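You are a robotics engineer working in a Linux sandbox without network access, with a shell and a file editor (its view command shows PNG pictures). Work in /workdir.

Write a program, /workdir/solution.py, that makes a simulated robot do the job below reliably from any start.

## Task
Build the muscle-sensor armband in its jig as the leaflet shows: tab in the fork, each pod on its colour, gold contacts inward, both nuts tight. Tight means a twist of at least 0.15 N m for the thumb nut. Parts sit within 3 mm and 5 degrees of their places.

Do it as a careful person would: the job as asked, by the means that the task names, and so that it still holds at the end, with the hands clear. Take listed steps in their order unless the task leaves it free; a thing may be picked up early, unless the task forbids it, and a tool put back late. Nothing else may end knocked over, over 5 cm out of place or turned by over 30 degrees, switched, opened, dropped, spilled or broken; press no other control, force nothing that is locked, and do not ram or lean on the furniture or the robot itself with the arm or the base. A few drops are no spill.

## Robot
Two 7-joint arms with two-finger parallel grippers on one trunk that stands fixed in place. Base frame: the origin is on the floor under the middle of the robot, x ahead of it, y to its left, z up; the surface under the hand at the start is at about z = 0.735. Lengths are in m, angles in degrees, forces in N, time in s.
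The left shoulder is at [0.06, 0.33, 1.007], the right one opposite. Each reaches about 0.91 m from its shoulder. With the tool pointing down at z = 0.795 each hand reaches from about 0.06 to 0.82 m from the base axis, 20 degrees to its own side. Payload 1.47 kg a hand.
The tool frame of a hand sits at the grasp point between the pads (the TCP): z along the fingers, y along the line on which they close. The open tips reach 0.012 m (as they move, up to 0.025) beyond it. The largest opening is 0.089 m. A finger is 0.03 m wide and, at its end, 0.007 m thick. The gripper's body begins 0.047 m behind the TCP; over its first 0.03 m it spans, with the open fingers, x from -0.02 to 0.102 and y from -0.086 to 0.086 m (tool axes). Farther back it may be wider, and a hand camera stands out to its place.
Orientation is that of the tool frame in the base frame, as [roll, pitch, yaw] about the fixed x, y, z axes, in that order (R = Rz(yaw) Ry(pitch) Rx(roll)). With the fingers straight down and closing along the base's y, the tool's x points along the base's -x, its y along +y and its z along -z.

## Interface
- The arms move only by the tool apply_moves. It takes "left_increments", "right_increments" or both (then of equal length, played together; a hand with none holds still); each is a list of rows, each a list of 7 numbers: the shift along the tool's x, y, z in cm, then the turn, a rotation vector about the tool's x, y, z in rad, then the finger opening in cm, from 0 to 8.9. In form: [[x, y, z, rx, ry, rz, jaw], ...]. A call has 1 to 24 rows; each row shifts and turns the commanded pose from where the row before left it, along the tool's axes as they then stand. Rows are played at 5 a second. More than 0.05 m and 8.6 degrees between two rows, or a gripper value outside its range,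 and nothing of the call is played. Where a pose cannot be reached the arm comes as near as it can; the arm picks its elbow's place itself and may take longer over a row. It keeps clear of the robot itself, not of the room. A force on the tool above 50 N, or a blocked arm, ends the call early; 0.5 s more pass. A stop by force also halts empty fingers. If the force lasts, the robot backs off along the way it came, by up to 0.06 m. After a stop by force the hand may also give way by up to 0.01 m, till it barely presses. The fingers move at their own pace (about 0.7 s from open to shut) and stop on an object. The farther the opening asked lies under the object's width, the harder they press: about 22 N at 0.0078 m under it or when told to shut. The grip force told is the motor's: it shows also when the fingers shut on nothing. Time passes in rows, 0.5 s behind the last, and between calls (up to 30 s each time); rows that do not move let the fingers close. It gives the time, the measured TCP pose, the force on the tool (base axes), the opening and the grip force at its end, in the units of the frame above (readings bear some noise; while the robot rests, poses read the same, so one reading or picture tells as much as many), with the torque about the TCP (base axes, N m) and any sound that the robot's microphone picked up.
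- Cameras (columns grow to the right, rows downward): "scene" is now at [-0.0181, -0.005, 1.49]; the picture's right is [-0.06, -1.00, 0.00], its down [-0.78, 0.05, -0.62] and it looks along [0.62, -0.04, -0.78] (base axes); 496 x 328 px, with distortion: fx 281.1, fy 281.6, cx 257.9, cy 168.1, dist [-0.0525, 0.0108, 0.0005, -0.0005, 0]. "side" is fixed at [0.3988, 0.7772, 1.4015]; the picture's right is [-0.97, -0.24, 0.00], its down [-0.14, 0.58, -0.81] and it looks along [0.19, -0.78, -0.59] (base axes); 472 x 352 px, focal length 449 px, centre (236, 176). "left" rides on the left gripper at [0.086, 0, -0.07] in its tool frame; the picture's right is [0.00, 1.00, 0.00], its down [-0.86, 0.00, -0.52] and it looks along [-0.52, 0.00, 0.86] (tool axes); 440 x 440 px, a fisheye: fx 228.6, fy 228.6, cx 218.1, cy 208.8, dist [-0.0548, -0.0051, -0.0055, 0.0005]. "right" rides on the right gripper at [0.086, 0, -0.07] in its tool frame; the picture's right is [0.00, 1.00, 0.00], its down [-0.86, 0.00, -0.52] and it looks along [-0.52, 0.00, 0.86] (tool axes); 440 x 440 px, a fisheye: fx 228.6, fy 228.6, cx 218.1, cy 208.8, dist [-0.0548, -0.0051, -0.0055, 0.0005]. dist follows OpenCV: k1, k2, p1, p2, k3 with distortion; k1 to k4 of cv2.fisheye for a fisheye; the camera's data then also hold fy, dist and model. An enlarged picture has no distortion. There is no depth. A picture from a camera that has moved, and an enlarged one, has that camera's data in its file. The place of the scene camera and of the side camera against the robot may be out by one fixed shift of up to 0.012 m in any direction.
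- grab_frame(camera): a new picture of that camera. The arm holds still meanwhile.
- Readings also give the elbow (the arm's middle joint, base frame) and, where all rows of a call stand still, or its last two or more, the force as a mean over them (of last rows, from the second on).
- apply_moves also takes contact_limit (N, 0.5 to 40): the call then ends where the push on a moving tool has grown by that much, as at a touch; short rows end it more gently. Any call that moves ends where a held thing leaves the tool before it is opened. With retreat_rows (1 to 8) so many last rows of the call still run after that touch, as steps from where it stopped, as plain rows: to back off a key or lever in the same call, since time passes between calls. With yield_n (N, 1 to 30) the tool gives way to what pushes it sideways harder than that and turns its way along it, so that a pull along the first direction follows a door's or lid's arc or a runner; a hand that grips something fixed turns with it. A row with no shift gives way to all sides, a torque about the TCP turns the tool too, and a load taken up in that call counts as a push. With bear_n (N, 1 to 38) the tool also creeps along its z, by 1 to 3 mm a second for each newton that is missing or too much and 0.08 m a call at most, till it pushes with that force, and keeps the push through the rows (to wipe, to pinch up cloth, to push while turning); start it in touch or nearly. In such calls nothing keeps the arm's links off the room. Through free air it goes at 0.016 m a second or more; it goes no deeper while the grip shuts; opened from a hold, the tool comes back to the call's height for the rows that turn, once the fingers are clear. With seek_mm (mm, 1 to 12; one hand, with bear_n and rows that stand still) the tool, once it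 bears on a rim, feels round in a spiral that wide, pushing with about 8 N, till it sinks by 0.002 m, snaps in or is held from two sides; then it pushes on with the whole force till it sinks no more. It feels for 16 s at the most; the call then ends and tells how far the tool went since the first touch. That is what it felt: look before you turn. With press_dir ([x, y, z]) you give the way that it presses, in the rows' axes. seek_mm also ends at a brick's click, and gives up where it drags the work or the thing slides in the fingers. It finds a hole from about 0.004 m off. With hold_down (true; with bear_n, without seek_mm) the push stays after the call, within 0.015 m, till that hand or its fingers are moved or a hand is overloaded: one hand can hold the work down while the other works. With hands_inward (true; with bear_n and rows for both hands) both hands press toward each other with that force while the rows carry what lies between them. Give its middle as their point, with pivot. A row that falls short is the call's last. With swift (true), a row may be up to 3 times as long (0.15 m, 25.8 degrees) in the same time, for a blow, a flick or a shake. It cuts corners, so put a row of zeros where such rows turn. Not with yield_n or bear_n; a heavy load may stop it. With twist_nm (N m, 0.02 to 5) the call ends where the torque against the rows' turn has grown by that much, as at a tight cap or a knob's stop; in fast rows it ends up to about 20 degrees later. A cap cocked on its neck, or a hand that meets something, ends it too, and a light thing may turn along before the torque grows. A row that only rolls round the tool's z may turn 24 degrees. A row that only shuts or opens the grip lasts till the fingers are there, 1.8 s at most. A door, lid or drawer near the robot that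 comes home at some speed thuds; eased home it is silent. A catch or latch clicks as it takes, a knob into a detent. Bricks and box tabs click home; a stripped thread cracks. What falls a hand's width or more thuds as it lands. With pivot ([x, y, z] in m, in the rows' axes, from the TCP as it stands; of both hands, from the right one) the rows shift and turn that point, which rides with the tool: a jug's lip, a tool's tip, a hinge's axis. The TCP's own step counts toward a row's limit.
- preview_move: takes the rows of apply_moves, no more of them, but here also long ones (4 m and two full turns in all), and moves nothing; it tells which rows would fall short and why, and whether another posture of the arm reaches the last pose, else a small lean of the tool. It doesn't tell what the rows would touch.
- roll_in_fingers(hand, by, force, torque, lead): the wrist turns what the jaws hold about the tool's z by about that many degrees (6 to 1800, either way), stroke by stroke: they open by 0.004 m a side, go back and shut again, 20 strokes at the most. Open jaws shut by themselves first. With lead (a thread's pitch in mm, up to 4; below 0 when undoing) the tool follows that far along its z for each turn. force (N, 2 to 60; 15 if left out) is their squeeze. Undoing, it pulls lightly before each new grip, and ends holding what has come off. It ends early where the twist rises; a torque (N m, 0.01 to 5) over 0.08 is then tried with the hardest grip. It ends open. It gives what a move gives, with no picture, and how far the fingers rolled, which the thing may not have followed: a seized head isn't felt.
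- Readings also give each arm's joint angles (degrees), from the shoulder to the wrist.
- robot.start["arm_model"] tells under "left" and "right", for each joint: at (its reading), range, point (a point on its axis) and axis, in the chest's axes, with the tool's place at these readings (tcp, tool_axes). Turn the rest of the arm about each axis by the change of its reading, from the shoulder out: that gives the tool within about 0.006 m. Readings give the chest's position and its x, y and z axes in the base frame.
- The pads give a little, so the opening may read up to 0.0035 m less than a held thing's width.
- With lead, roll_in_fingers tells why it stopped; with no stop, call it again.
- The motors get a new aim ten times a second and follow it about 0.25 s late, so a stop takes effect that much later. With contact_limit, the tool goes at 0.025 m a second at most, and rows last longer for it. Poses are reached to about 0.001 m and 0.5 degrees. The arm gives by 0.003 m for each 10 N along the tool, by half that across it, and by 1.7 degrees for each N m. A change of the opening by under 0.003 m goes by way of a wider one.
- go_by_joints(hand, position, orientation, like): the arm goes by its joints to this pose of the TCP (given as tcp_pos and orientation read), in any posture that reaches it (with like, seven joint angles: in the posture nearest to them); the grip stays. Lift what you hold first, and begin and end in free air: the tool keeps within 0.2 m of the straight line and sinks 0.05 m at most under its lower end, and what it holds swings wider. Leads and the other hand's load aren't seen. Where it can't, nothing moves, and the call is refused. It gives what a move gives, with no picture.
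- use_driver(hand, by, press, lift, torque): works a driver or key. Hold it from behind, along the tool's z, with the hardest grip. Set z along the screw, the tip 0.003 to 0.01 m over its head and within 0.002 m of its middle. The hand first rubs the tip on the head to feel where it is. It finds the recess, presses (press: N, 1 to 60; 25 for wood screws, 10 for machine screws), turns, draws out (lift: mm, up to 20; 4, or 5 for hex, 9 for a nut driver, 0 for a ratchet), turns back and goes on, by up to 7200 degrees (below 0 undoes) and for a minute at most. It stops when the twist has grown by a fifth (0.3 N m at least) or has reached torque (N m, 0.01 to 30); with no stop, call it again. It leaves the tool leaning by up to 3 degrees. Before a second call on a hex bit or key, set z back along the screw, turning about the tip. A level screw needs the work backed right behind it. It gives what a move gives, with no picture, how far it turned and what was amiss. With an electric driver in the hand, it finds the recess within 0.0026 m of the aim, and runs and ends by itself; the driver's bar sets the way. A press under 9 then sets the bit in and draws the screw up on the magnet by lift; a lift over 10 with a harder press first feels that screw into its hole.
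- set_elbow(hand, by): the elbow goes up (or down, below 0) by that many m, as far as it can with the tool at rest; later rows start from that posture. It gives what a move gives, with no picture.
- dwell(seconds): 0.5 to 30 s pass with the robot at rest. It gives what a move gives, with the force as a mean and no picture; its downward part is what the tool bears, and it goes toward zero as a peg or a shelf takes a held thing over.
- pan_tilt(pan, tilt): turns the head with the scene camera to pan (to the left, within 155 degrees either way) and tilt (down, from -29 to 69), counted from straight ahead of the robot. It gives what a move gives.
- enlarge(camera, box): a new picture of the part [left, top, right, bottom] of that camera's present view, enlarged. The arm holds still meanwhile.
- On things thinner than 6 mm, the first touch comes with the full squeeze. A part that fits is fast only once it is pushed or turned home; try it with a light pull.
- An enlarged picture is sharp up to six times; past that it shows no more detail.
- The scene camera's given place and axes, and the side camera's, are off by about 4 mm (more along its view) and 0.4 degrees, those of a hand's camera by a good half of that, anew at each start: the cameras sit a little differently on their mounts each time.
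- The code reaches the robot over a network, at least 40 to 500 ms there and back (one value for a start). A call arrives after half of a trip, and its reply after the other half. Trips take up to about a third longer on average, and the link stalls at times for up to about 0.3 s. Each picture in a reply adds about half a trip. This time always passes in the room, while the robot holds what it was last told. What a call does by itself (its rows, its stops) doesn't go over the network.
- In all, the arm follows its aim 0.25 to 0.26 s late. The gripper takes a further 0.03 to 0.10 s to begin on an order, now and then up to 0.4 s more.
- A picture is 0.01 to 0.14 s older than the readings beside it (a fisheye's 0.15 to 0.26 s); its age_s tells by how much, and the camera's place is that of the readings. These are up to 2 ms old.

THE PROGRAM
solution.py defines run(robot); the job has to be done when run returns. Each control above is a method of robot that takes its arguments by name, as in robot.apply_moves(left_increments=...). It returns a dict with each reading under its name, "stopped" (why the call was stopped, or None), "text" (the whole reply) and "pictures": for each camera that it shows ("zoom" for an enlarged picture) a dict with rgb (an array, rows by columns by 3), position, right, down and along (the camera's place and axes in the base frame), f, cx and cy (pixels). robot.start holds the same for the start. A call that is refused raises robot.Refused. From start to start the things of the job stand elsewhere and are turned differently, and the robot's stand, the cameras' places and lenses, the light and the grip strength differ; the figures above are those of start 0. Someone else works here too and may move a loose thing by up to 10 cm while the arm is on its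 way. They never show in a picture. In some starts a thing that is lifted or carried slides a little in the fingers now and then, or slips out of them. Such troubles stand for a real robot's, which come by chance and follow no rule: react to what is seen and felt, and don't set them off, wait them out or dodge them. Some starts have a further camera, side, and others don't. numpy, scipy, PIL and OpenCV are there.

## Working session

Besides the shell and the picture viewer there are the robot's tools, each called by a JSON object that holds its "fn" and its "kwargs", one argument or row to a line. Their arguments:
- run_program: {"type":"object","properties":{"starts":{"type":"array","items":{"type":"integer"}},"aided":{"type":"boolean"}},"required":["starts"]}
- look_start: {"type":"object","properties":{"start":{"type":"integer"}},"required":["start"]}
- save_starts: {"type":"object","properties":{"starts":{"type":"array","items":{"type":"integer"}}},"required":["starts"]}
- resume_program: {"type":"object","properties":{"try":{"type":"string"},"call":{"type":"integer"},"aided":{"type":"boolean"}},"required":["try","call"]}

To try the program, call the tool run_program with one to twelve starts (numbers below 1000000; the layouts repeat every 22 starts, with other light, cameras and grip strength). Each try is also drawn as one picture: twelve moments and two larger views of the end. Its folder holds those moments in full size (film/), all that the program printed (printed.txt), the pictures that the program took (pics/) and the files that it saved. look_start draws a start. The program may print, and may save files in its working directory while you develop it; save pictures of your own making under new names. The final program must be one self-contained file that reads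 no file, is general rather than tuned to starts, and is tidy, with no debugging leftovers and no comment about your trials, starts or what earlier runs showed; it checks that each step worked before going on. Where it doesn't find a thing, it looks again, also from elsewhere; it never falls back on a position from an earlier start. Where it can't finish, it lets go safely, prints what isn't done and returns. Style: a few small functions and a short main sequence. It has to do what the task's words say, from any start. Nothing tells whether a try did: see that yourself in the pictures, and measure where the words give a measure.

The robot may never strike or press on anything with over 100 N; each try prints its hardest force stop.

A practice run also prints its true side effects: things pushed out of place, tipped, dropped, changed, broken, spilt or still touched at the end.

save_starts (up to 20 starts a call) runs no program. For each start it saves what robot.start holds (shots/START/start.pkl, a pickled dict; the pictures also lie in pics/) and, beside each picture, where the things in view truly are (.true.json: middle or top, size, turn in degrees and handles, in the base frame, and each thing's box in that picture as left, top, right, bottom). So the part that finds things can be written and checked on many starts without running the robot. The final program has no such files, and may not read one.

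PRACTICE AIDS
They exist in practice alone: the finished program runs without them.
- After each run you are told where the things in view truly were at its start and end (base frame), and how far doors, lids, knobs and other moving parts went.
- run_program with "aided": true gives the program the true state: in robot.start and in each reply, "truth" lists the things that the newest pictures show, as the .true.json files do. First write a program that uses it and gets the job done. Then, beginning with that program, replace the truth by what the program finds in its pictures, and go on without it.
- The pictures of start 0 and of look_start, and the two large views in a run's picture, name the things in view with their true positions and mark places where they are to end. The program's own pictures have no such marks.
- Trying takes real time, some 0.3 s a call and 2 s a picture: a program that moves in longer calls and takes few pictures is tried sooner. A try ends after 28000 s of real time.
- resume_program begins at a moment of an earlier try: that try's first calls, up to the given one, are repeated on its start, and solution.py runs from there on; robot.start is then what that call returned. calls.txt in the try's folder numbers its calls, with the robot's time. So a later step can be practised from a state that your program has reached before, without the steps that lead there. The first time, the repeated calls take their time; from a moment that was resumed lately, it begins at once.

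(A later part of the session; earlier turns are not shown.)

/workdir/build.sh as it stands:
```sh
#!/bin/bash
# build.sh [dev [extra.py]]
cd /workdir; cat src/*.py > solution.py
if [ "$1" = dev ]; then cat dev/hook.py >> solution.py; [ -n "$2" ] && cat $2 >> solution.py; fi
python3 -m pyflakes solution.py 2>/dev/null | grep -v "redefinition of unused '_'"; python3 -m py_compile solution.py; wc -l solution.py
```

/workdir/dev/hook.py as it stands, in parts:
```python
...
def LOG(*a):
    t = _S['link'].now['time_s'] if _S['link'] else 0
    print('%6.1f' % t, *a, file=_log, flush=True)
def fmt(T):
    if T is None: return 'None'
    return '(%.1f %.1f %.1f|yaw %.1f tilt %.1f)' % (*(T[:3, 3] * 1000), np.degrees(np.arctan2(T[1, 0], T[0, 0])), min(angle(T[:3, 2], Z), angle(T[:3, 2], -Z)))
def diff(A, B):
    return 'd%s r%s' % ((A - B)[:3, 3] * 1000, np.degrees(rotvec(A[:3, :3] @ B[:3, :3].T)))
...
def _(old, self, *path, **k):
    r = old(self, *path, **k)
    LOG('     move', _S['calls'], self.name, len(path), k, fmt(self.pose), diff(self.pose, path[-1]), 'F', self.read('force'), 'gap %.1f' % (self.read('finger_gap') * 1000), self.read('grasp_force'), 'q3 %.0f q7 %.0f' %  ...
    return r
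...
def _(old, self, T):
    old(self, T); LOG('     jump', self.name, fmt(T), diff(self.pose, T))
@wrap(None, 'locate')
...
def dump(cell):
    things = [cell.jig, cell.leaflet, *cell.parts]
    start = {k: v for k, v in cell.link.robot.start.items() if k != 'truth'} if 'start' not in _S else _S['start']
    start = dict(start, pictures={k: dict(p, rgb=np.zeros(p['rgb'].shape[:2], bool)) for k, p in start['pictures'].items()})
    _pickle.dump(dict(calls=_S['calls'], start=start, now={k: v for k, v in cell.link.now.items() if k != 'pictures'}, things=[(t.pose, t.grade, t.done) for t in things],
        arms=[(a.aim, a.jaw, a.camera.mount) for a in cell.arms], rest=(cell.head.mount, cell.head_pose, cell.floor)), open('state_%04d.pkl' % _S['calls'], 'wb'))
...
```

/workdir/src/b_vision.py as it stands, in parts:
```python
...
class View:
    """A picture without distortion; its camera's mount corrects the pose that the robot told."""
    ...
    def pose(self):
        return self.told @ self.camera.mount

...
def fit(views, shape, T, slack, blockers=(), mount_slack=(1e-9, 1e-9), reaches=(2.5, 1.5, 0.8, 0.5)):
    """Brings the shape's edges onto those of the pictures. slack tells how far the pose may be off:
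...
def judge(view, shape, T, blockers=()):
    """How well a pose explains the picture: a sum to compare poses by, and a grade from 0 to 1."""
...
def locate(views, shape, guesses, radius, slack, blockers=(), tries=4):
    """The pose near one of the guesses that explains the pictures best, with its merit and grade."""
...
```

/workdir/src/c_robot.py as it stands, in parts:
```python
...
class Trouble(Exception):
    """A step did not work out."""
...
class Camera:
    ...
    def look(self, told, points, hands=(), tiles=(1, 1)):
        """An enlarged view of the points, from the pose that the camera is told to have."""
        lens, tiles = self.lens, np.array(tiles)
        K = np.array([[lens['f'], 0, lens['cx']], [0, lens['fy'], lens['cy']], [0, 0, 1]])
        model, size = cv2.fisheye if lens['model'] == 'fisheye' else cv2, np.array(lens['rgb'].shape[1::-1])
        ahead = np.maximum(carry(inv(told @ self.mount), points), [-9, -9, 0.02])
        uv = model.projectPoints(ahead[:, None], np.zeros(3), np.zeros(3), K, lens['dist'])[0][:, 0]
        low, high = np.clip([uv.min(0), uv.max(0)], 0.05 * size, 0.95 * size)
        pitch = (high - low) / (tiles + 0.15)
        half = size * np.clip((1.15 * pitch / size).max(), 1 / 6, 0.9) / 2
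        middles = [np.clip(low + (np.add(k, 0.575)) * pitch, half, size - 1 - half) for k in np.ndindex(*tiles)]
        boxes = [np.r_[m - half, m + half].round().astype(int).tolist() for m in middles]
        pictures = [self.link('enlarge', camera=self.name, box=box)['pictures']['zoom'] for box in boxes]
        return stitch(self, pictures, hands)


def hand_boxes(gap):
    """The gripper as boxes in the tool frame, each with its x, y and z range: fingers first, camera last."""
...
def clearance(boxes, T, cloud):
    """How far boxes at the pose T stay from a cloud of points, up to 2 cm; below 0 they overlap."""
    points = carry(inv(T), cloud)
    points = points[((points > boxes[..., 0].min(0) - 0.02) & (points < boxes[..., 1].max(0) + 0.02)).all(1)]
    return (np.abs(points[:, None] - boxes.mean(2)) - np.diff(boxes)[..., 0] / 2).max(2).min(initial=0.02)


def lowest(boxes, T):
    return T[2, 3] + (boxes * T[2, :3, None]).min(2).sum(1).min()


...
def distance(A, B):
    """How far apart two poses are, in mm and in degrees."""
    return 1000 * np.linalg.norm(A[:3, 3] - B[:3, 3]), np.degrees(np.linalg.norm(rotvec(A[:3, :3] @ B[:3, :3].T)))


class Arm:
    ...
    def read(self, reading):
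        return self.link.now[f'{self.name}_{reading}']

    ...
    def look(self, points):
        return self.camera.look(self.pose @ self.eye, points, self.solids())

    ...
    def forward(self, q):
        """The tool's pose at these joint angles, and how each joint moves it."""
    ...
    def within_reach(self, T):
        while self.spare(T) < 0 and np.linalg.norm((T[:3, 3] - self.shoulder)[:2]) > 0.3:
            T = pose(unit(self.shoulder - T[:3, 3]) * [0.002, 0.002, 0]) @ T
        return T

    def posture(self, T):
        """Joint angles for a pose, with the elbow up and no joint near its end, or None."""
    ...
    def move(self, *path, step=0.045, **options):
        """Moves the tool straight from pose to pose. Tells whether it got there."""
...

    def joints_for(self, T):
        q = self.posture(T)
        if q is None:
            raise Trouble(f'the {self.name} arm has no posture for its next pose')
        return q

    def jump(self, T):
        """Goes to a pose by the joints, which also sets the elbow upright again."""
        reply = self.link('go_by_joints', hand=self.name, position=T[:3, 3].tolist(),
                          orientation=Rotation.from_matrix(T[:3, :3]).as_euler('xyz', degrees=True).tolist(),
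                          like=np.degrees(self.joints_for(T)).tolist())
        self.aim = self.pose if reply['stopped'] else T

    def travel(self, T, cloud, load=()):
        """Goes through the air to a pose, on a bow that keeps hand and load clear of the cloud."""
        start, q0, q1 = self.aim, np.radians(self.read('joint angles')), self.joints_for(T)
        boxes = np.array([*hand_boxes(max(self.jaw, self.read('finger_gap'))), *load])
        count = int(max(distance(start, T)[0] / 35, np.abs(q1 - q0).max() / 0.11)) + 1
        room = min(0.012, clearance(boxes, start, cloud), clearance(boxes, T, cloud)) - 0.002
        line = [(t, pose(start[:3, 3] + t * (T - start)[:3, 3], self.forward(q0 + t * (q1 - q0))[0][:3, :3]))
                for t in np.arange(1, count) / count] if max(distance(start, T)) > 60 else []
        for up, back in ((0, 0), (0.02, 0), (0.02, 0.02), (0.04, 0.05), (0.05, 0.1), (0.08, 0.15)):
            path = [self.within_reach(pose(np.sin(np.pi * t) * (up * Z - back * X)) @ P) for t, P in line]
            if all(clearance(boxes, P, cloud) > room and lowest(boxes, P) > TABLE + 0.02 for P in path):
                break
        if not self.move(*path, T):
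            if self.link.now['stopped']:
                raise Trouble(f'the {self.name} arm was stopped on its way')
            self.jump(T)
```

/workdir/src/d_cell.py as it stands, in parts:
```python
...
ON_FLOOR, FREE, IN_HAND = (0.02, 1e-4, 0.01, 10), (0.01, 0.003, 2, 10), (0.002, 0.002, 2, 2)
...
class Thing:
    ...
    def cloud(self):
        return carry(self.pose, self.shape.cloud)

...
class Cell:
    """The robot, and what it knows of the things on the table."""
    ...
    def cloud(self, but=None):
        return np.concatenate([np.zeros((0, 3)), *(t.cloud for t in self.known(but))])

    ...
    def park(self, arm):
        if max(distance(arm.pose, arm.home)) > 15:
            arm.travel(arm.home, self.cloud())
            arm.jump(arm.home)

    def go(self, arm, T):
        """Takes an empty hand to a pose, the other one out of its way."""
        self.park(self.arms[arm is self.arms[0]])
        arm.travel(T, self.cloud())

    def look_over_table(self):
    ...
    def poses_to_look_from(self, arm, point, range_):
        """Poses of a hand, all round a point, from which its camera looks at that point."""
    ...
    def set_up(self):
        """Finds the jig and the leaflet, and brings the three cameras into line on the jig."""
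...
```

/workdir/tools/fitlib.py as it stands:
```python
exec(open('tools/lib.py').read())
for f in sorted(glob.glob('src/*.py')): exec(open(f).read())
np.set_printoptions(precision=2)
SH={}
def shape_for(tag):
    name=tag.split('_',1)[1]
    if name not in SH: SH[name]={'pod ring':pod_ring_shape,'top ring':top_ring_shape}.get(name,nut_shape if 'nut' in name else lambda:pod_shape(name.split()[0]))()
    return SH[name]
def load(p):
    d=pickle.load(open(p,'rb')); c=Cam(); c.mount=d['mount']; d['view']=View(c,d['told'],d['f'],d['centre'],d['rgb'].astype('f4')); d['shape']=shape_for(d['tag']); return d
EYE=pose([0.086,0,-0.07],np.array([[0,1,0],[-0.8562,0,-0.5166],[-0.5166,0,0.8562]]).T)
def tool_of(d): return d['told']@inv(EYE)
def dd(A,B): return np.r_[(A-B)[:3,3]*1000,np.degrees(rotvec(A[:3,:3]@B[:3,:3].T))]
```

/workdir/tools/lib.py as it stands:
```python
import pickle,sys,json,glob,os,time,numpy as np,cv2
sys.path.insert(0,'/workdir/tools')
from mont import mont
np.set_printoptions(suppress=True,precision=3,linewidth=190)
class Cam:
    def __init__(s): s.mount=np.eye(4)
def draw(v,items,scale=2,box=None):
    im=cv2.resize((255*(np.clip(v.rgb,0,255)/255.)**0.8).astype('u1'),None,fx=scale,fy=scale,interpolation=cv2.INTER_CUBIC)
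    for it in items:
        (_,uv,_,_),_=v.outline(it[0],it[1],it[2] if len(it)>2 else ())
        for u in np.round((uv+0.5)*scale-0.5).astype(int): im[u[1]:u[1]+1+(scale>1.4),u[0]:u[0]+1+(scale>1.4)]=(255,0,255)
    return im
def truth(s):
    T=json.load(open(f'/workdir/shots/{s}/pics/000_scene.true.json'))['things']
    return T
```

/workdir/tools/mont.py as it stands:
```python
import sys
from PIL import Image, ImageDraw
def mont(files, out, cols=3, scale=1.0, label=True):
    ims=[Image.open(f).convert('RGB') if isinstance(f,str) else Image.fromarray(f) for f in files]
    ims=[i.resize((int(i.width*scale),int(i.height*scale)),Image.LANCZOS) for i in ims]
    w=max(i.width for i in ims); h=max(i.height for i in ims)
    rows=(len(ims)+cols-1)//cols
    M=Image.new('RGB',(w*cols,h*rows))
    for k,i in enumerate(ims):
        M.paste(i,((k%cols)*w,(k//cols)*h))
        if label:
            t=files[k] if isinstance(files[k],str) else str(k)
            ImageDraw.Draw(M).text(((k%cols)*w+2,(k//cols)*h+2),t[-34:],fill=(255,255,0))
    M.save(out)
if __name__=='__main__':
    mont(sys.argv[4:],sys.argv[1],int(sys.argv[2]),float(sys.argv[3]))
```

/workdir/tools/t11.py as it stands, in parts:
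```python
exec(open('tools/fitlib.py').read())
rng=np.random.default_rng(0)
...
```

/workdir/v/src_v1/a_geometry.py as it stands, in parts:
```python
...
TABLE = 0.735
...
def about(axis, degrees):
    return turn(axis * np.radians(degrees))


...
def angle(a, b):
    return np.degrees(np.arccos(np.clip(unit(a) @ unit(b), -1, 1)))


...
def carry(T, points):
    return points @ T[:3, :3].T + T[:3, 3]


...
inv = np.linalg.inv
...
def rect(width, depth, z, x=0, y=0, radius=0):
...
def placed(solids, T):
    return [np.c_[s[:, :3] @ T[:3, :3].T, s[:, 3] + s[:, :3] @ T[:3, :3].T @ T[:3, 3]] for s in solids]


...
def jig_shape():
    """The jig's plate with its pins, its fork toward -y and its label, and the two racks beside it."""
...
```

```bash
cd /workdir && python3 - <<'E'
s=open('tools/fitlib.py').read()
s=s.replace("d['view']=View(c,d['told'],d['f'],d['centre'],d['rgb'].astype('f4'));","d['V']=[View(c,v['told'],v['f'],v['centre'],v['rgb'].astype('f4'),v['hands']) for v in d['views']];")
s=s.replace("def tool_of(d): return d['told']@inv(EYE)","def tool_of(v): return v.told@inv(EYE)")
open('tools/fitlib.py','w').write(s)
E
cat > tools/t12.py <<'E'
exec(open('tools/fitlib.py').read())
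for p in sys.argv[1:]:
    d=load(p); sh=d['shape']; print(p,d['tag'],'mount',dd(d['mount'],np.eye(4)))
    for v in d['V']:
        T,m,g=locate([v],sh,[d['T']],0.01,FREE,d['blockers'])
        print('  ',v.rgb.shape,'f %.0f'%v.f,v.centre,tool_of(v)[:3,3]*1000,dd(T,d['T']),'g %.2f'%g,'joint %.2f'%judge(v,sh,d['T'],d['blockers'])[1])
E
python3 tools/t12.py runs/009_start1/o019.pkl runs/009_start1/o016.pkl runs/009_start3/o016.pkl runs/009_start4/o0{16,18,12,46,40}.pkl; grep -h calibrate runs/009*/log.txt | sed 's/np.float64//g' | cut -c1-200; grep -B4 "o019" runs/009_start1/log.txt | cut -c1-220;  grep -h "inspect\|measure" runs/009_start[13]/log.txt | cut -c1-200
```

```text
runs/009_start1/o019.pkl inspect_pod ring mount [ 1.35 -2.22 -0.28 -0.03 -0.32  0.88]
   (440, 440, 3) f 449 [256.1 268.6] [696.19  92.57 849.65] [ 0.15 -0.18  0.5  -0.41 -0.18  0.25] g 0.60 joint 0.59
   (440, 440, 3) f 394 [467.7 270.4] [649.15  26.35 849.85] [ 0.56 -2.4   0.29 -0.61 -0.3   0.09] g 0.62 joint 0.24
runs/009_start1/o016.pkl inspect_pod ring mount [ 1.35 -2.22 -0.28 -0.03 -0.32  0.88]
   (440, 440, 3) f 464 [260.9 273.8] [670.59 345.34 847.93] [ 0.11 -1.57 -0.93 -0.1   0.17  0.03] g 0.76 joint 0.36
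   (440, 440, 3) f 408 [459.7 273.8] [743.32 376.12 847.82] [-0.28 -0.25 -0.55 -0.06  0.19 -0.06] g 0.73 joint 0.70
runs/009_start3/o016.pkl inspect_pod ring mount [ 2.08 -2.82 -1.25 -0.14  0.1  -0.13]
   (440, 440, 3) f 333 [ -3. 246.] [581.19 391.87 847.39] [ 0.12  0.18  0.08 -0.11  0.02  0.01] g 0.76 joint 0.75
   (440, 440, 3) f 414 [186.9 247.2] [607.01 315.55 846.97] [-0.09 -0.07  0.01  0.12 -0.03  0.  ] g 0.71 joint 0.70
runs/009_start4/o016.pkl inspect_pod ring mount [ 2.67  0.19  2.91 -0.02 -0.09  0.39]
   (440, 440, 3) f 452 [255.2 286.4] [630.7  273.71 850.27] [-0.35  0.01  0.23 -0.09 -0.37 -0.19] g 0.63 joint 0.56
   (440, 440, 3) f 390 [460.5 293.4] [607.54 195.97 849.75] [ 0.53 -0.13 -0.06 -0.23 -0.54 -0.24] g 0.62 joint 0.49
runs/009_start4/o018.pkl inspect_pod ring mount [ 2.67  0.19  2.91 -0.02 -0.09  0.39]
   (440, 440, 3) f 442 [259.  284.5] [647.03  90.8  851.73] [ 0.21 -0.02  0.69 -0.09 -0.32  0.13] g 0.65 joint 0.58
   (440, 440, 3) f 378 [466.6 280.2] [603.19  25.08 848.58] [ 0.45 -1.05  0.5  -0.4  -0.31 -0.02] g 0.66 joint 0.41
runs/009_start4/o012.pkl inspect_white pod mount [ 2.67  0.19  2.91 -0.02 -0.09  0.39]
   (440, 440, 3) f 1247 [-54.1 308.4] [669.79 133.64 865.9 ] [ 0.17  0.21  0.56  0.41 -0.34 -0.86] g 0.74 joint 0.65
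   (440, 440, 3) f 1245 [527.8 302.9] [716.67  71.16 866.81] [ 1.13  0.32  0.72  0.13 -0.38 -0.58] g 0.59 joint 0.38
runs/009_start4/o046.pkl inspect_white pod mount [ 3.1   1.74 -1.51 -0.18 -0.05  0.48]
   (440, 440, 3) f 1247 [-54.1 311.4] [524.67  11.54 854.31] [-0.92  0.27  0.48 -0.13  0.07 -0.03] g 0.71 joint 0.41
   (440, 440, 3) f 1222 [531.4 307.3] [469.49 -45.43 853.42] [-0.03  0.32 -1.04 -0.59 -0.36 -0.33] g 0.67 joint 0.66
runs/009_start4/o040.pkl inspect_red pod mount [ 2.67  0.19  2.91 -0.02 -0.09  0.39]
   (440, 440, 3) f 1245 [-87.4 317.7] [661.44  91.88 861.8 ] [-0.42 -1.72 -1.84 -0.77 -0.34  0.39] g 0.76 joint 0.64
   (440, 440, 3) f 1243 [489.8 337.6] [702.4   28.82 860.91] [-1.01 -0.78 -4.01 -1.32 -0.46 -0.58] g 0.77 joint 0.61
  50.0 calibrate left (705.1 101.1 735.6|yaw -90.9 tilt 0.0) mount [ 1.3 -2.2 -0.3] [-0.03, -0.32, 0.88] [('o001', (0.65)), ('o002', (0.71)), ('o003', (0.5)), ('o004', (0.66))] leaflet (882.2 61.1 735
  77.5 calibrate right (705.1 101.1 735.6|yaw -90.9 tilt 0.0) mount [ 2.3  6.  -7.7] [0.91, -0.61, 0.97] [('o005', (0.47)), ('o006', (0.61))] leaflet (882.2 61.1 735.0|yaw -86.2 tilt 0.6)
  52.7 calibrate left (654.9 200.3 735.0|yaw -90.0 tilt 0.0) mount [-2.6 -1.4  0.4] [-0.3, 0.06, 0.12] [('o001', (0.7)), ('o002', (0.54)), ('o003', (0.52)), ('o004', (0.55))] leaflet (812.4 237.4 735.
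  86.0 calibrate right (654.9 200.3 735.0|yaw -90.0 tilt 0.0) mount [-2.1  1.  -0.7] [0.22, -0.0, 0.05] [('o005', (0.47)), ('o006', (0.7))] leaflet (812.4 237.4 735.0|yaw -90.1 tilt 0.4)
  53.2 calibrate left (655.8 101.0 735.0|yaw -89.8 tilt 0.0) mount [ 2.1 -2.8 -1.2] [-0.14, 0.1, -0.13] [('o001', (0.64)), ('o002', (0.51)), ('o003', (0.51)), ('o004', (0.6))] leaflet (818.7 102.9 735
  84.2 calibrate right (655.8 101.0 735.0|yaw -89.8 tilt 0.0) mount [-0.3  0.6 -2.7] [-0.11, -0.06, -0.15] [('o005', (0.55)), ('o006', (0.63))] leaflet (818.7 102.9 735.0|yaw -89.1 tilt 0.5)
  47.4 calibrate left (656.0 100.0 736.6|yaw -90.5 tilt 0.0) mount [2.7 0.2 2.9] [-0.02, -0.09, 0.39] [('o001', (0.5)), ('o002', (0.75)), ('o003', (0.54)), ('o004', (0.53))] leaflet (813.8 59.7 734.9|
  74.9 calibrate right (656.0 100.0 736.6|yaw -90.5 tilt 0.0) mount [ 3.1  1.7 -1.5] [-0.18, -0.05, 0.48] [('o005', (0.5)), ('o006', (0.67))] leaflet (813.8 59.7 734.9|yaw -91.5 tilt 0.4)
 335.4      move 117 left 1 {} (673.6 57.8 771.9|yaw -35.9 tilt 0.3) d[ 0.8 -1.1  1.7] r[ 0.1  0.2 -0.1] F [0.3, 0.4, 0.9] gap 22.7 0.0 q3 42 q7 6 
 337.4      move 118 left 2 {'step': 0.015} (671.3 57.7 848.8|yaw -35.9 tilt 0.3) d[-1.6 -1.6  1. ] r[ 0.1  0.2 -0.1] F [-0.5, 0.0, -0.4] gap 22.7 0.1 q3 43 q7 5 
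 338.9      move 119 left 1 {'step': 0.02} (695.4 91.3 848.6|yaw -35.9 tilt 0.3) d[-0.9 -0.5  1.1] r[ 0.1  0.2 -0.1] F [0.4, 0.1, 0.1] gap 22.7 0.2 q3 42 q7 0 
 341.1      move 121 left 1 {'step': 0.02} (649.5 27.0 849.1|yaw -35.8 tilt 0.2) d[-0.   0.1  1.1] r[ 0.2  0.1 -0. ] F [0.1, 0.9, -0.7] gap 22.7 0.0 q3 44 q7 9 
 341.1   inspect pod ring o019 g0.42 m158 g0.38 m109 g0.38 m115 g0.41 m152 (705.1 100.2 743.0|yaw -91.2 tilt 0.6) d[ 0.  -1.  -0.6] r[ 0.4  0.5 -0.3]
 127.3   inspect yellow pod o008 g0.53 m43 g0.55 m47 g0.55 m47 g0.55 m43 (643.7 154.4 743.3|yaw 175.6 tilt 1.7) d[ 1.3 -2.7 -0.3] r[ -2.5   0.6 176. ]
 150.5   measure yellow pod o009 g0.64 m83 g0.68 m86 (488.5 136.3 822.1|yaw 176.9 tilt 1.1) in tool d[-2.3 -0.2  1.7] r[0.8 0.3 3. ]
 166.8   inspect yellow pod o010 g0.61 m57 (489.0 132.6 734.8|yaw -177.7 tilt 0.6) d[-1.  -1.4 -0.8] r[-0.5  0.2  2.3]
 188.7   inspect purple pod o012 g0.50 m53 g0.49 m51 g0.49 m51 g0.49 m52 (687.7 54.5 742.2|yaw 62.8 tilt 1.4) d[ 0.8 -1.4 -1.4] r[-0.8 -1.1  1.3]
 211.9   measure purple pod o013 g0.58 m84 g0.61 m92 (468.0 -48.8 824.4|yaw 44.0 tilt 0.7) in tool d[-0.3  0.5 -0.3] r[-0.  -0.4  1.1]
 228.6   inspect purple pod o014 g0.52 m62 g0.52 m61 g0.51 m60 g0.51 m61 (471.6 -50.6 734.4|yaw 45.4 tilt 1.5) d[ 1.6 -0.6 -1.3] r[-1.4 -0.6  0.4]
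 261.8   inspect pod ring o016 g0.54 m345 g0.53 m362 g0.53 m354 g0.53 m358 (654.0 340.9 735.9|yaw 58.3 tilt 0.3) d[-3.9  0.7  0.3] r[ 0.1 -0.3  0.1]
 307.3   measure pod ring o017 g0.70 m523 g0.70 m523 (706.5 100.4 823.4|yaw -91.9 tilt 0.3) in tool d[ 2.2  0.9 -0.2] r[ 0.2 -0.1  1.3]
 322.0   measure pod ring o018 g0.70 m534 g0.70 m534 (706.2 101.3 824.6|yaw -90.9 tilt 0.2) in tool d[-0.7 -0.9  1.1] r[-0.  -0.1 -0.1]
 341.1   inspect pod ring o019 g0.42 m158 g0.38 m109 g0.38 m115 g0.41 m152 (705.1 100.2 743.0|yaw -91.2 tilt 0.6) d[ 0.  -1.  -0.6] r[ 0.4  0.5 -0.3]
 135.3   inspect white pod o008 g0.70 m80 (578.3 34.9 742.0|yaw -21.7 tilt 0.3) d[-7.8 -0.5  7. ] r[-0.2 -0.2 -0.1]
 152.3   measure white pod o009 g0.62 m85 g0.61 m87 (490.9 127.0 823.1|yaw 1.1 tilt 1.9) in tool d[ 0.8 -0.7  0.2] r[-1.6  1.2 -1.1]
 169.9   inspect white pod o010 g0.63 m70 (490.5 126.3 734.9|yaw -0.7 tilt 0.2) d[ 0.5  0.3 -0.1] r[-0.  -0.2 -0.7]
 195.6   inspect yellow pod o012 g0.70 m62 (732.7 69.0 743.5|yaw -164.0 tilt 0.6) d[-8.9 -0.7  8.4] r[  -1.    -0.2 -179.8]
 214.5   measure yellow pod o013 g0.76 m83 g0.76 m85 (486.3 201.8 822.1|yaw -179.5 tilt 2.9) in tool d[-0.5 -0.2  1.9] r[-2.3  1.8 -0.5]
 232.0   inspect yellow pod o014 g0.69 m68 (487.0 201.0 735.4|yaw 179.3 tilt 0.1) d[ 1.  -1.   0.4] r[ 0.   0.1 -0.7]
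 256.4   inspect pod ring o016 g0.72 m696 (609.7 303.7 734.5|yaw 0.2 tilt 0.2) d[ 0.   0.6 -0.5] r[-0.2  0.2  0. ]
 278.9   measure pod ring o017 g0.81 m632 g0.81 m631 (657.4 101.6 824.5|yaw -89.2 tilt 0.0) in tool d[-0.6 -1.9 -1.1] r[ 0.  -0.1 -0.6]
 286.9    call 110 apply_moves {'contact_limit': 4} stopped: stopped in row 14 (left hand): the held thing left the tool; the commanded pose is now the measured one | left joints allow a turn about th
```

```bash
cd /workdir && python3 tools/mont.py v/m.jpg 3 1.3 runs/009_start1/o00[1-6]_cal.jpg; cat > tools/t13.py <<'E'
exec(open('tools/fitlib.py').read())
sh=jig_shape()
def hands(told):
    normals = np.r_[-np.eye(3), np.eye(3)]
    return placed([np.c_[normals, np.r_[-box[:, 0], box[:, 1]]] for box in hand_boxes(0.089)[:-2]], told@inv(EYE))
def views(run,side):
    D=pickle.load(open(f'{run}/cal_{side}.pkl','rb')); c=Cam(); 
    return [View(c,d['told'],d['f'],d['centre'],d['rgb'].astype('f4'),hands(d['told'])) for d in D],D[0]
if __name__=='__main__':
  for run in sys.argv[1:]:
    for side in('left','right'):
        V,d=views(run,side); J=d['J']; N=pose([round((J[0,3]-0.005)/0.05)*0.05+0.005,round(J[1,3],1),TABLE],about(Z,-90))
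        print(run,side,'was',dd(J,N),dd(d['mount'],np.eye(4)))
        for v in V:
            T,m,g=locate([v],sh,[N],0.02,(0.02,0.01,2,2)); print('    view f %.0f'%v.f,dd(T,N),'%.2f'%g, 'in cam',dd(inv(v.told)@N@inv(T)@v.told,np.eye(4)))
E
python3 tools/t13.py runs/009_start1 runs/009_start4 runs/009_start3
```

```text
runs/009_start1 left was [ 0.08  1.12  0.63 -0.02  0.   -0.87] [ 1.35 -2.22 -0.28 -0.03 -0.32  0.88]
    view f 448 [ 0.2   0.98  1.87  0.09 -0.56  0.18] 0.66 in cam [-0.23  1.46  1.72  0.56 -0.17  0.11]
    view f 527 [-1.85  0.66  1.4  -0.05 -0.16  0.1 ] 0.72 in cam [ 0.89 -3.02  0.9  -0.17 -0.07  0.07]
    view f 460 [ 0.3  -1.99  1.66  0.08  0.16 -0.05] 0.56 in cam [-1.11 -2.96  0.34 -0.08  0.17  0.04]
    view f 481 [-0.04  2.88  0.98 -0.29  0.07  0.01] 0.68 in cam [ 0.73 -4.35 -0.46 -0.28 -0.1   0.04]
runs/009_start1 right was [ 0.07  1.12  0.63 -0.02  0.   -0.87] [ 2.28  6.01 -7.7   0.91 -0.61  0.97]
    view f 402 [-3.7  -0.78 -0.26 -0.57  1.18 -0.6 ] 0.51 in cam [-3.65 -2.43  2.33 -1.09  0.92 -0.18]
    view f 523 [ 1.08 -2.63  0.96  0.13  0.2   0.29] 0.45 in cam [-2.93  2.02  1.79  0.27  0.13  0.23]
runs/009_start4 left was [ 1.02 -0.02  1.6  -0.01  0.01 -0.51] [ 2.67  0.19  2.91 -0.02 -0.09  0.39]
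    view f 449 [ 0.41 -1.8   2.25  0.07  0.25  0.15] 0.74 in cam [ 2.44 -2.71  1.67 -0.25 -0.14  0.09]
    view f 528 [ 2.19  2.48  4.25 -0.06  0.02 -0.12] 0.76 in cam [ 2.21  0.88  4.9   0.03 -0.03 -0.13]
    view f 463 [-1.7  -0.14  3.    0.46  0.01  0.01] 0.69 in cam [ 1.69 -3.89  2.45 -0.46 -0.    0.01]
    view f 463 [ 3.49 -0.97  2.74  0.21 -0.02 -0.02] 0.58 in cam [ 3.37  0.42  2.85  0.21  0.03 -0.01]
runs/009_start4 right was [ 1.02 -0.01  1.6  -0.01  0.01 -0.51] [ 3.1   1.74 -1.51 -0.18 -0.05  0.48]
    view f 451 [-0.53 -2.5  -1.09 -0.38  0.22 -0.41] 0.64 in cam [-0.09 -0.07 -0.7  -0.22  0.54 -0.15]
    view f 521 [ 2.88  3.25 -0.12  0.01 -0.27 -0.02] 0.67 in cam [ 3.14  1.66  0.38 -0.27  0.    0.02]
runs/009_start3 left was [ 0.82  1.04  0.02  0.01 -0.01  0.17] [ 2.08 -2.82 -1.25 -0.14  0.1  -0.13]
    view f 455 [ 4.14 -1.65 -0.21  0.08  0.55  0.1 ] 0.71 in cam [ 2.25 -6.13 -2.33 -0.55 -0.12  0.04]
    view f 476 [-1.75  3.77 -0.56  0.03 -0.1   0.07] 0.57 in cam [ 3.8  -1.67 -1.39 -0.1  -0.01  0.07]
    view f 464 [2.66 1.87 1.92 0.1  0.19 0.19] 0.49 in cam [ 3.9  -2.13  0.67  0.1  -0.26  0.07]
    view f 463 [-1.81 -1.46 -0.07  0.16  0.06 -0.09] 0.61 in cam [ 1.31 -1.99 -0.82 -0.16  0.1  -0.04]
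runs/009_start3 right was [ 0.81  1.05  0.02  0.01 -0.01  0.17] [-0.27  0.65 -2.7  -0.11 -0.06 -0.15]
    view f 457 [-1.31  2.26 -2.06  0.25 -0.4   0.12] 0.61 in cam [-0.9   4.13 -1.04  0.4  -0.28 -0.02]
    view f 521 [ 0.76  1.03 -3.07 -0.15 -0.21  0.09] 0.68 in cam [ 1.43  0.8  -2.79 -0.2  -0.18  0.06]
```

View /workdir/v/m.jpg

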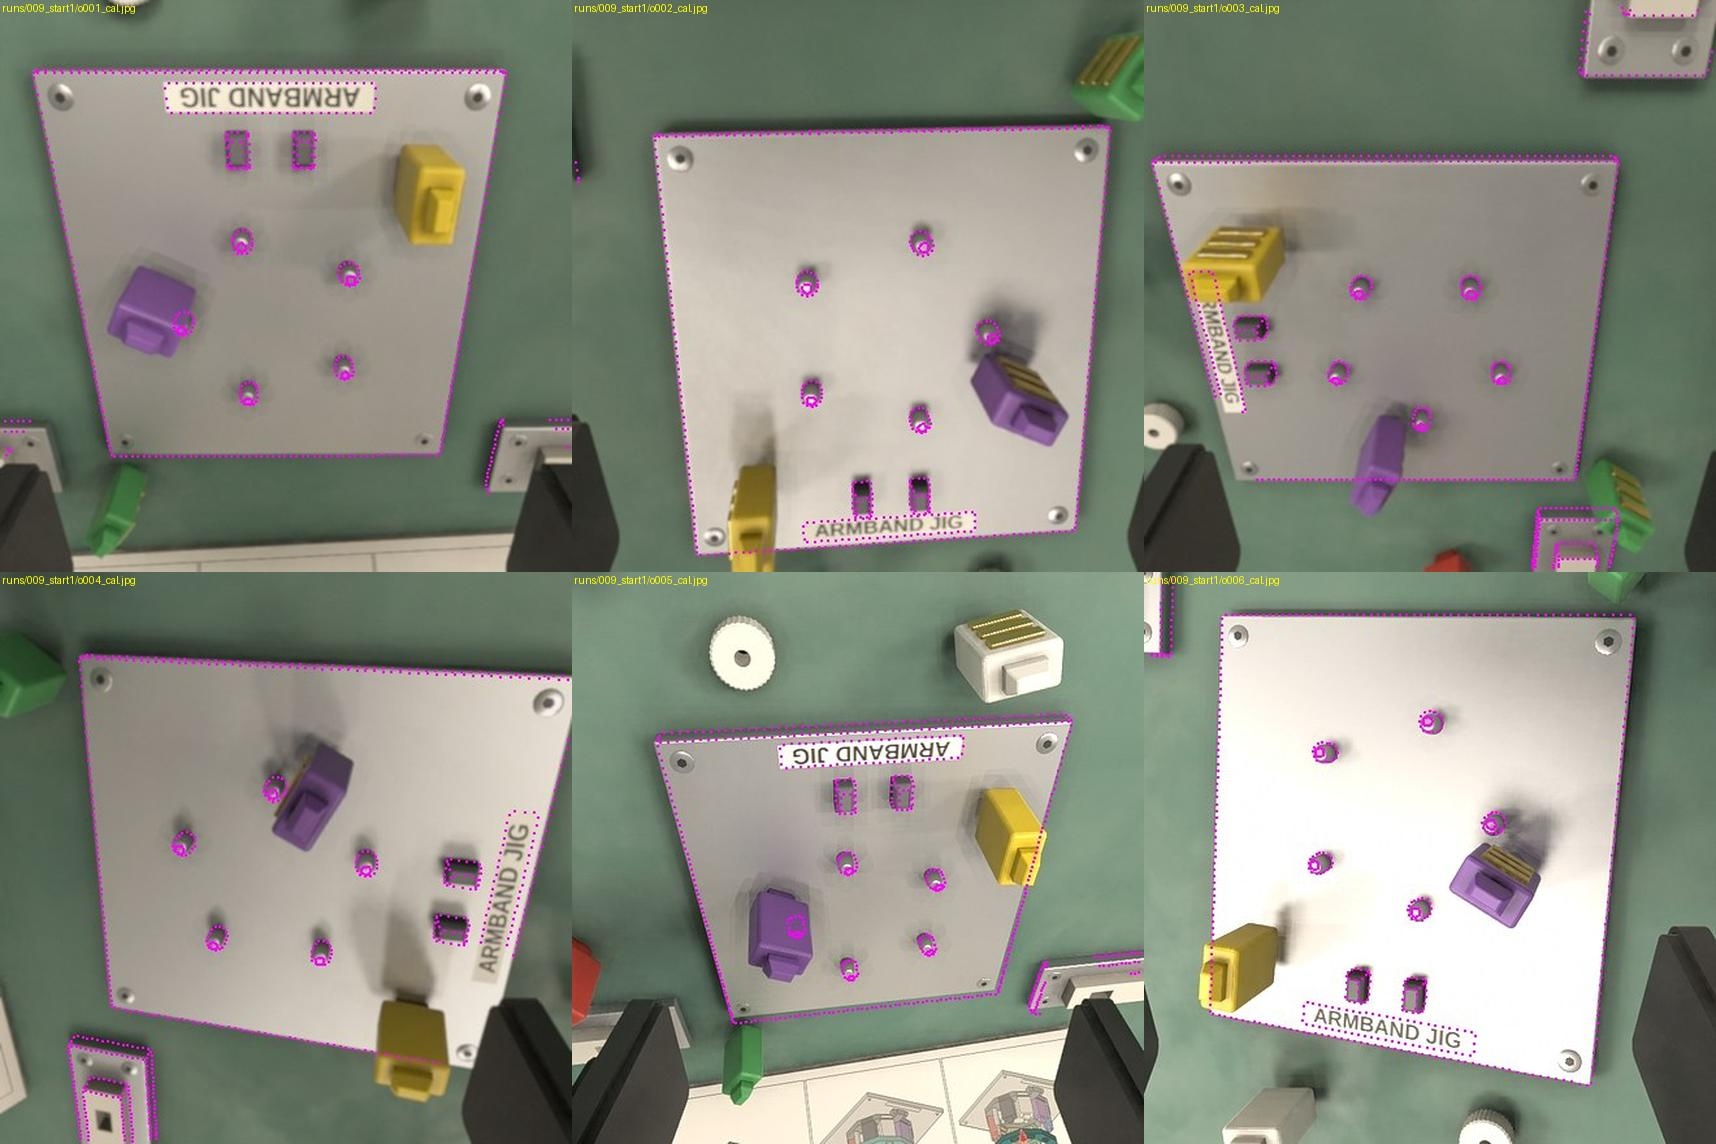

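```bash
cd /workdir && cat > tools/t14.py <<'E'
exec(open('tools/t13.py').read().split("if __name__")[0])
for run in ['runs/007_start0']+sorted(glob.glob('runs/009_*')):
  for k in (1,0.3,0.1,0.05):
    out=[]
    sides=sorted(('left','right'),key=lambda s:-len(views(run,s)[0]))
    for i,side in enumerate(sides):
        V,d=views(run,side)
        if i==0:
            J=d['J']; N=pose([round((J[0,3]-0.005)/0.05)*0.05+0.005,round(J[1,3],1),TABLE],about(Z,-90)); J=pose(J[:3,3]*(1-Z)+TABLE*Z,J[:3,:3])
        J=fit(V,sh,J,(0.02,0.0005*k,0.02*k,2) if i==0 else (1e-5,1e-5,1e-3,1e-3),(),(0.002*k,0.2*k),(6,4,3,2,1.5,1,0.8,0.5,0.5))
        out.append('%s %s g%.2f'%(side[0],dd(V[0].camera.mount,np.eye(4)),np.mean([judge(v,sh,J)[1] for v in V])))
    print(run[5:],k,dd(J,N)[[0,1,2,5]],*out)
E
python3 tools/t14.py
```

```text
007_start0 1 [ 0.44  0.   -0.51  0.15] r [-0.63 -0.16  1.16  0.02 -0.06 -0.1 ] g0.56 l [-0.81 -0.3  -0.04  0.13 -0.06 -0.19] g0.63
007_start0 0.3 [ 0.35 -0.03 -0.06  0.07] r [-0.68  0.05  0.72  0.02 -0.05 -0.02] g0.56 l [-0.9  -0.44 -0.42  0.06 -0.03 -0.08] g0.63
007_start0 0.1 [ 0.33 -0.05  0.02  0.04] r [-0.71  0.01  0.52  0.01 -0.04 -0.  ] g0.56 l [-0.82 -0.54 -0.37  0.03 -0.04 -0.02] g0.62
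007_start0 0.05 [ 0.27 -0.15  0.02 -0.04] r [-0.62 -0.06  0.22  0.01 -0.03 -0.  ] g0.55 l [-0.56 -0.49 -0.08  0.02 -0.03 -0.  ] g0.56
009_start1 1 [ 0.11  0.91  0.69 -0.35] l [ 0.41 -2.19 -0.36 -0.03 -0.12  0.41] g0.62 r [ 1.94  4.22 -7.12  0.52 -0.52  0.43] g0.55
009_start1 0.3 [0.25 0.75 0.15 0.07] l [-0.15 -2.03  0.12  0.05 -0.    0.05] g0.61 r [-1.24  0.68 -4.62 -0.15 -0.03  0.03] g0.51
009_start1 0.1 [0.24 0.73 0.06 0.11] l [-0.13 -1.84  0.09  0.08 -0.01  0.01] g0.61 r [ 0.05 -0.38 -0.37  0.01  0.    0.  ] g0.35
009_start1 0.05 [0.31 0.65 0.05 0.04] l [-0.14 -1.16  0.22  0.05 -0.01  0.  ] g0.45 r [ 0.09 -0.29 -0.15  0.01  0.    0.  ] g0.34
009_start2 1 [-0.07  0.29  0.06 -0.  ] l [-2.58 -1.08  0.4  -0.25  0.06  0.1 ] g0.58 r [-2.03  0.89 -0.61  0.21 -0.01  0.04] g0.59
009_start2 0.3 [-0.1   0.21  0.03 -0.02] l [-2.12  0.29  0.69 -0.02 -0.02  0.05] g0.58 r [-1.61  0.03 -0.4   0.03 -0.07  0.07] g0.58
009_start2 0.1 [-0.01  0.16  0.01  0.01] l [-1.73  0.15  0.32 -0.02 -0.08  0.  ] g0.56 r [-1.42 -0.09 -0.15  0.01 -0.07  0.01] g0.58
009_start2 0.05 [ 0.14 -0.01 -0.    0.16] l [-0.13  0.22  0.11 -0.01 -0.01 -0.  ] g0.39 r [-0.41 -0.   -0.01 -0.   -0.02 -0.  ] g0.45
009_start3 1 [0.8  1.07 0.03 0.09] l [ 2.28 -2.65 -1.27 -0.11  0.06 -0.05] g0.56 r [-0.34  0.73 -2.74 -0.09 -0.05 -0.07] g0.60
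009_start3 0.3 [ 0.73  1.25 -0.01  0.14] l [ 2.19 -1.67 -1.14  0.07  0.07 -0.03] g0.55 r [-0.69  0.65 -2.68 -0.09 -0.02 -0.07] g0.65
009_start3 0.1 [0.81 1.23 0.01 0.12] l [ 1.91 -1.6  -0.8   0.07  0.09  0.  ] g0.54 r [-0.14  0.06  0.09  0.   -0.01 -0.  ] g0.44
009_start3 0.05 [2.73 1.7  0.01 0.17] l [ 0.21 -0.33 -0.07  0.02  0.01  0.  ] g0.35 r [-0.03  0.29  0.02 -0.01 -0.   -0.  ] g0.33
009_start4 1 [ 0.97 -0.06  1.65 -0.21] l [ 2.14  0.22  2.88 -0.02  0.03  0.13] g0.58 r [ 2.75  1.63 -1.55 -0.21  0.03  0.21] g0.58
009_start4 0.3 [ 1.22 -0.07  0.36 -0.09] l [ 1.74 -0.1   3.87  0.04  0.08  0.01] g0.56 r [ 2.55  1.44 -0.64 -0.12  0.11  0.08] g0.58
009_start4 0.1 [1.5  0.08 0.03 0.01] l [ 0.74  0.37  0.62 -0.01  0.03  0.  ] g0.42 r [ 0.91  1.19 -0.08 -0.06  0.04  0.  ] g0.43
009_start4 0.05 [ 1.69  0.13 -0.01 -0.14] l [ 0.4   0.32  0.02 -0.01  0.02  0.  ] g0.38 r [-0.    0.15  0.05 -0.01 -0.   -0.  ] g0.20
```

```bash
cd /workdir && python3 - <<'E'
def sub(path, a, b):
    s=open(path).read(); assert a in s, (path,a); open(path,'w').write(s.replace(a,b,1))
p='src/c_robot.py'
s=open(p).read()
a=s.index('    def joints_for(')
s=s[:a]+'''    def jump(self, T):
        """Goes to a pose by the joints, which keeps the elbow upright."""
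        q = self.posture(T)
        if q is None:
            raise Trouble(f'the {self.name} arm has no posture for its next pose')
        reply = self.link('go_by_joints', hand=self.name, position=T[:3, 3].tolist(), like=np.degrees(q).tolist(),
                          orientation=Rotation.from_matrix(T[:3, :3]).as_euler('xyz', degrees=True).tolist())
        self.aim = self.pose if reply['stopped'] else T
        if reply['stopped']:
            raise Trouble(f'the {self.name} arm was stopped on its way')

    def sweep(self, A, B):
        """The poses that the tool passes as it goes by the joints from one pose to another."""
        q0, q1 = self.posture(A), self.posture(B)
        if q0 is not None and q1 is not None:
            count = int(max(distance(A, B)[0] / 25, np.abs(q1 - q0).max() / 0.12)) + 2
            return [self.forward(q)[0] for q in np.linspace(q0, q1, count)]

    def travel(self, T, cloud, load=()):
        """Goes through the air to a pose. It sets out and arrives as much higher and farther back as
        keeps hand and load clear of the cloud."""
        start, boxes = self.aim, np.array([*hand_boxes(max(self.jaw, self.read('finger_gap'))), *load])
        room = min(0.012, clearance(boxes, start, cloud), clearance(boxes, T, cloud)) - 0.003
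        low, best = min(lowest(boxes, start), lowest(boxes, T)) - 0.005, (-np.inf, start, T)
        detours = [pose([-back, 0, up]) for back, up in ((0, 0), (0, 0.02), (0.03, 0.02), (0.07, 0.04), (0.13, 0.06))]
        for i, k in sorted(np.ndindex(5, 5), key=sum):
            A, B = self.within_reach(detours[i] @ start), self.within_reach(detours[k] @ T)
            margin = min((min(clearance(boxes, P, cloud) - room, lowest(boxes, P) - low)
                          for P in self.sweep(A, B) or ()), default=-np.inf)
            best = max(best, (margin, A, B), key=lambda way: way[0])
            if margin > 0:
                break
        for go, P in ((self.move, best[1]), (self.jump, best[2]), (self.move, T)):
            if max(distance(self.aim, P)) > 0.3 and go(P) is False:
                raise Trouble(f'the {self.name} arm was stopped on its way')
'''
open(p,'w').write(s)
sub(p,"        ahead = np.maximum(carry(inv(told @ self.mount), points), [-9, -9, 0.02])\n",
"        ahead = np.maximum(carry(inv(told @ self.mount), points), [-9, -9, 0.02])\n        ahead = np.clip(ahead / ahead[:, 2:], -1, 1)\n")
p='src/d_cell.py'
sub(p,"            arm.travel(arm.home, self.cloud())\n            arm.jump(arm.home)\n","            arm.travel(arm.home, self.cloud())\n")
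sub(p,"        arm.travel(T, self.cloud())\n","        arm.travel(T, self.cloud())\n")
s=open('dev/hook.py').read()
s=s.replace("old(self, T); LOG('     jump', self.name, fmt(T), diff(self.pose, T))","old(self, T); LOG('     jump', _S['calls'], self.name, fmt(T), diff(self.pose, T), 'elbow', self.read('elbow'))")
s=s.replace("'q3 %.0f q7 %.0f' % (self.read('joint angles')[2], self.read('joint angles')[6])","'ey %.2f q3 %.0f q7 %.0f' % (self.read('elbow')[1], self.read('joint angles')[2], self.read('joint angles')[6])")
open('dev/hook.py','w').write(s)
E
cat > dev/x3.py <<'E'

def calib(self, arm, count, slack):
    jig, data, used = self.jig, [], []
    for range_, count in ((0.27, 4), (0.2, 2)):
        poses = list(self.poses_to_look_from(arm, jig.middle, range_)) or list(self.poses_to_look_from(arm, jig.middle + 0.03 * Z, range_)); used = []
        for _ in range(min(count, len(poses))):
            used.append(max(poses, key=lambda T: min((distance(T, U)[1] for U in used), default=0) - 0.1 * angle(T[:3, 2], -Z)))
            self.go(arm, used[-1])
            for side in (-0.05, 0.05):
                T = arm.within_reach(used[-1] @ pose(side * Y))
                if clearance(hand_boxes(0.089), T, self.cloud()) < 0.01: T = used[-1]
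                arm.move(T, step=0.02)
                v = arm.look(carry(jig.pose, rect(200, 200, 8, y=-10) / 1000))
                data.append(dict(told=v.told, f=v.f, centre=v.centre, rgb=v.rgb.astype('u1'), mount=np.eye(4), J=jig.pose, q=arm.read('joint angles')))
    _pickle.dump(data, open('cal_%s.pkl' % arm.name, 'wb'))
Cell.calibrate = calib
def run(robot):
    cell = Cell(robot); cell.set_up()
    for a in cell.arms: cell.park(a)
E
./build.sh dev dev/x3.py
```

```text
1267 solution.py
```

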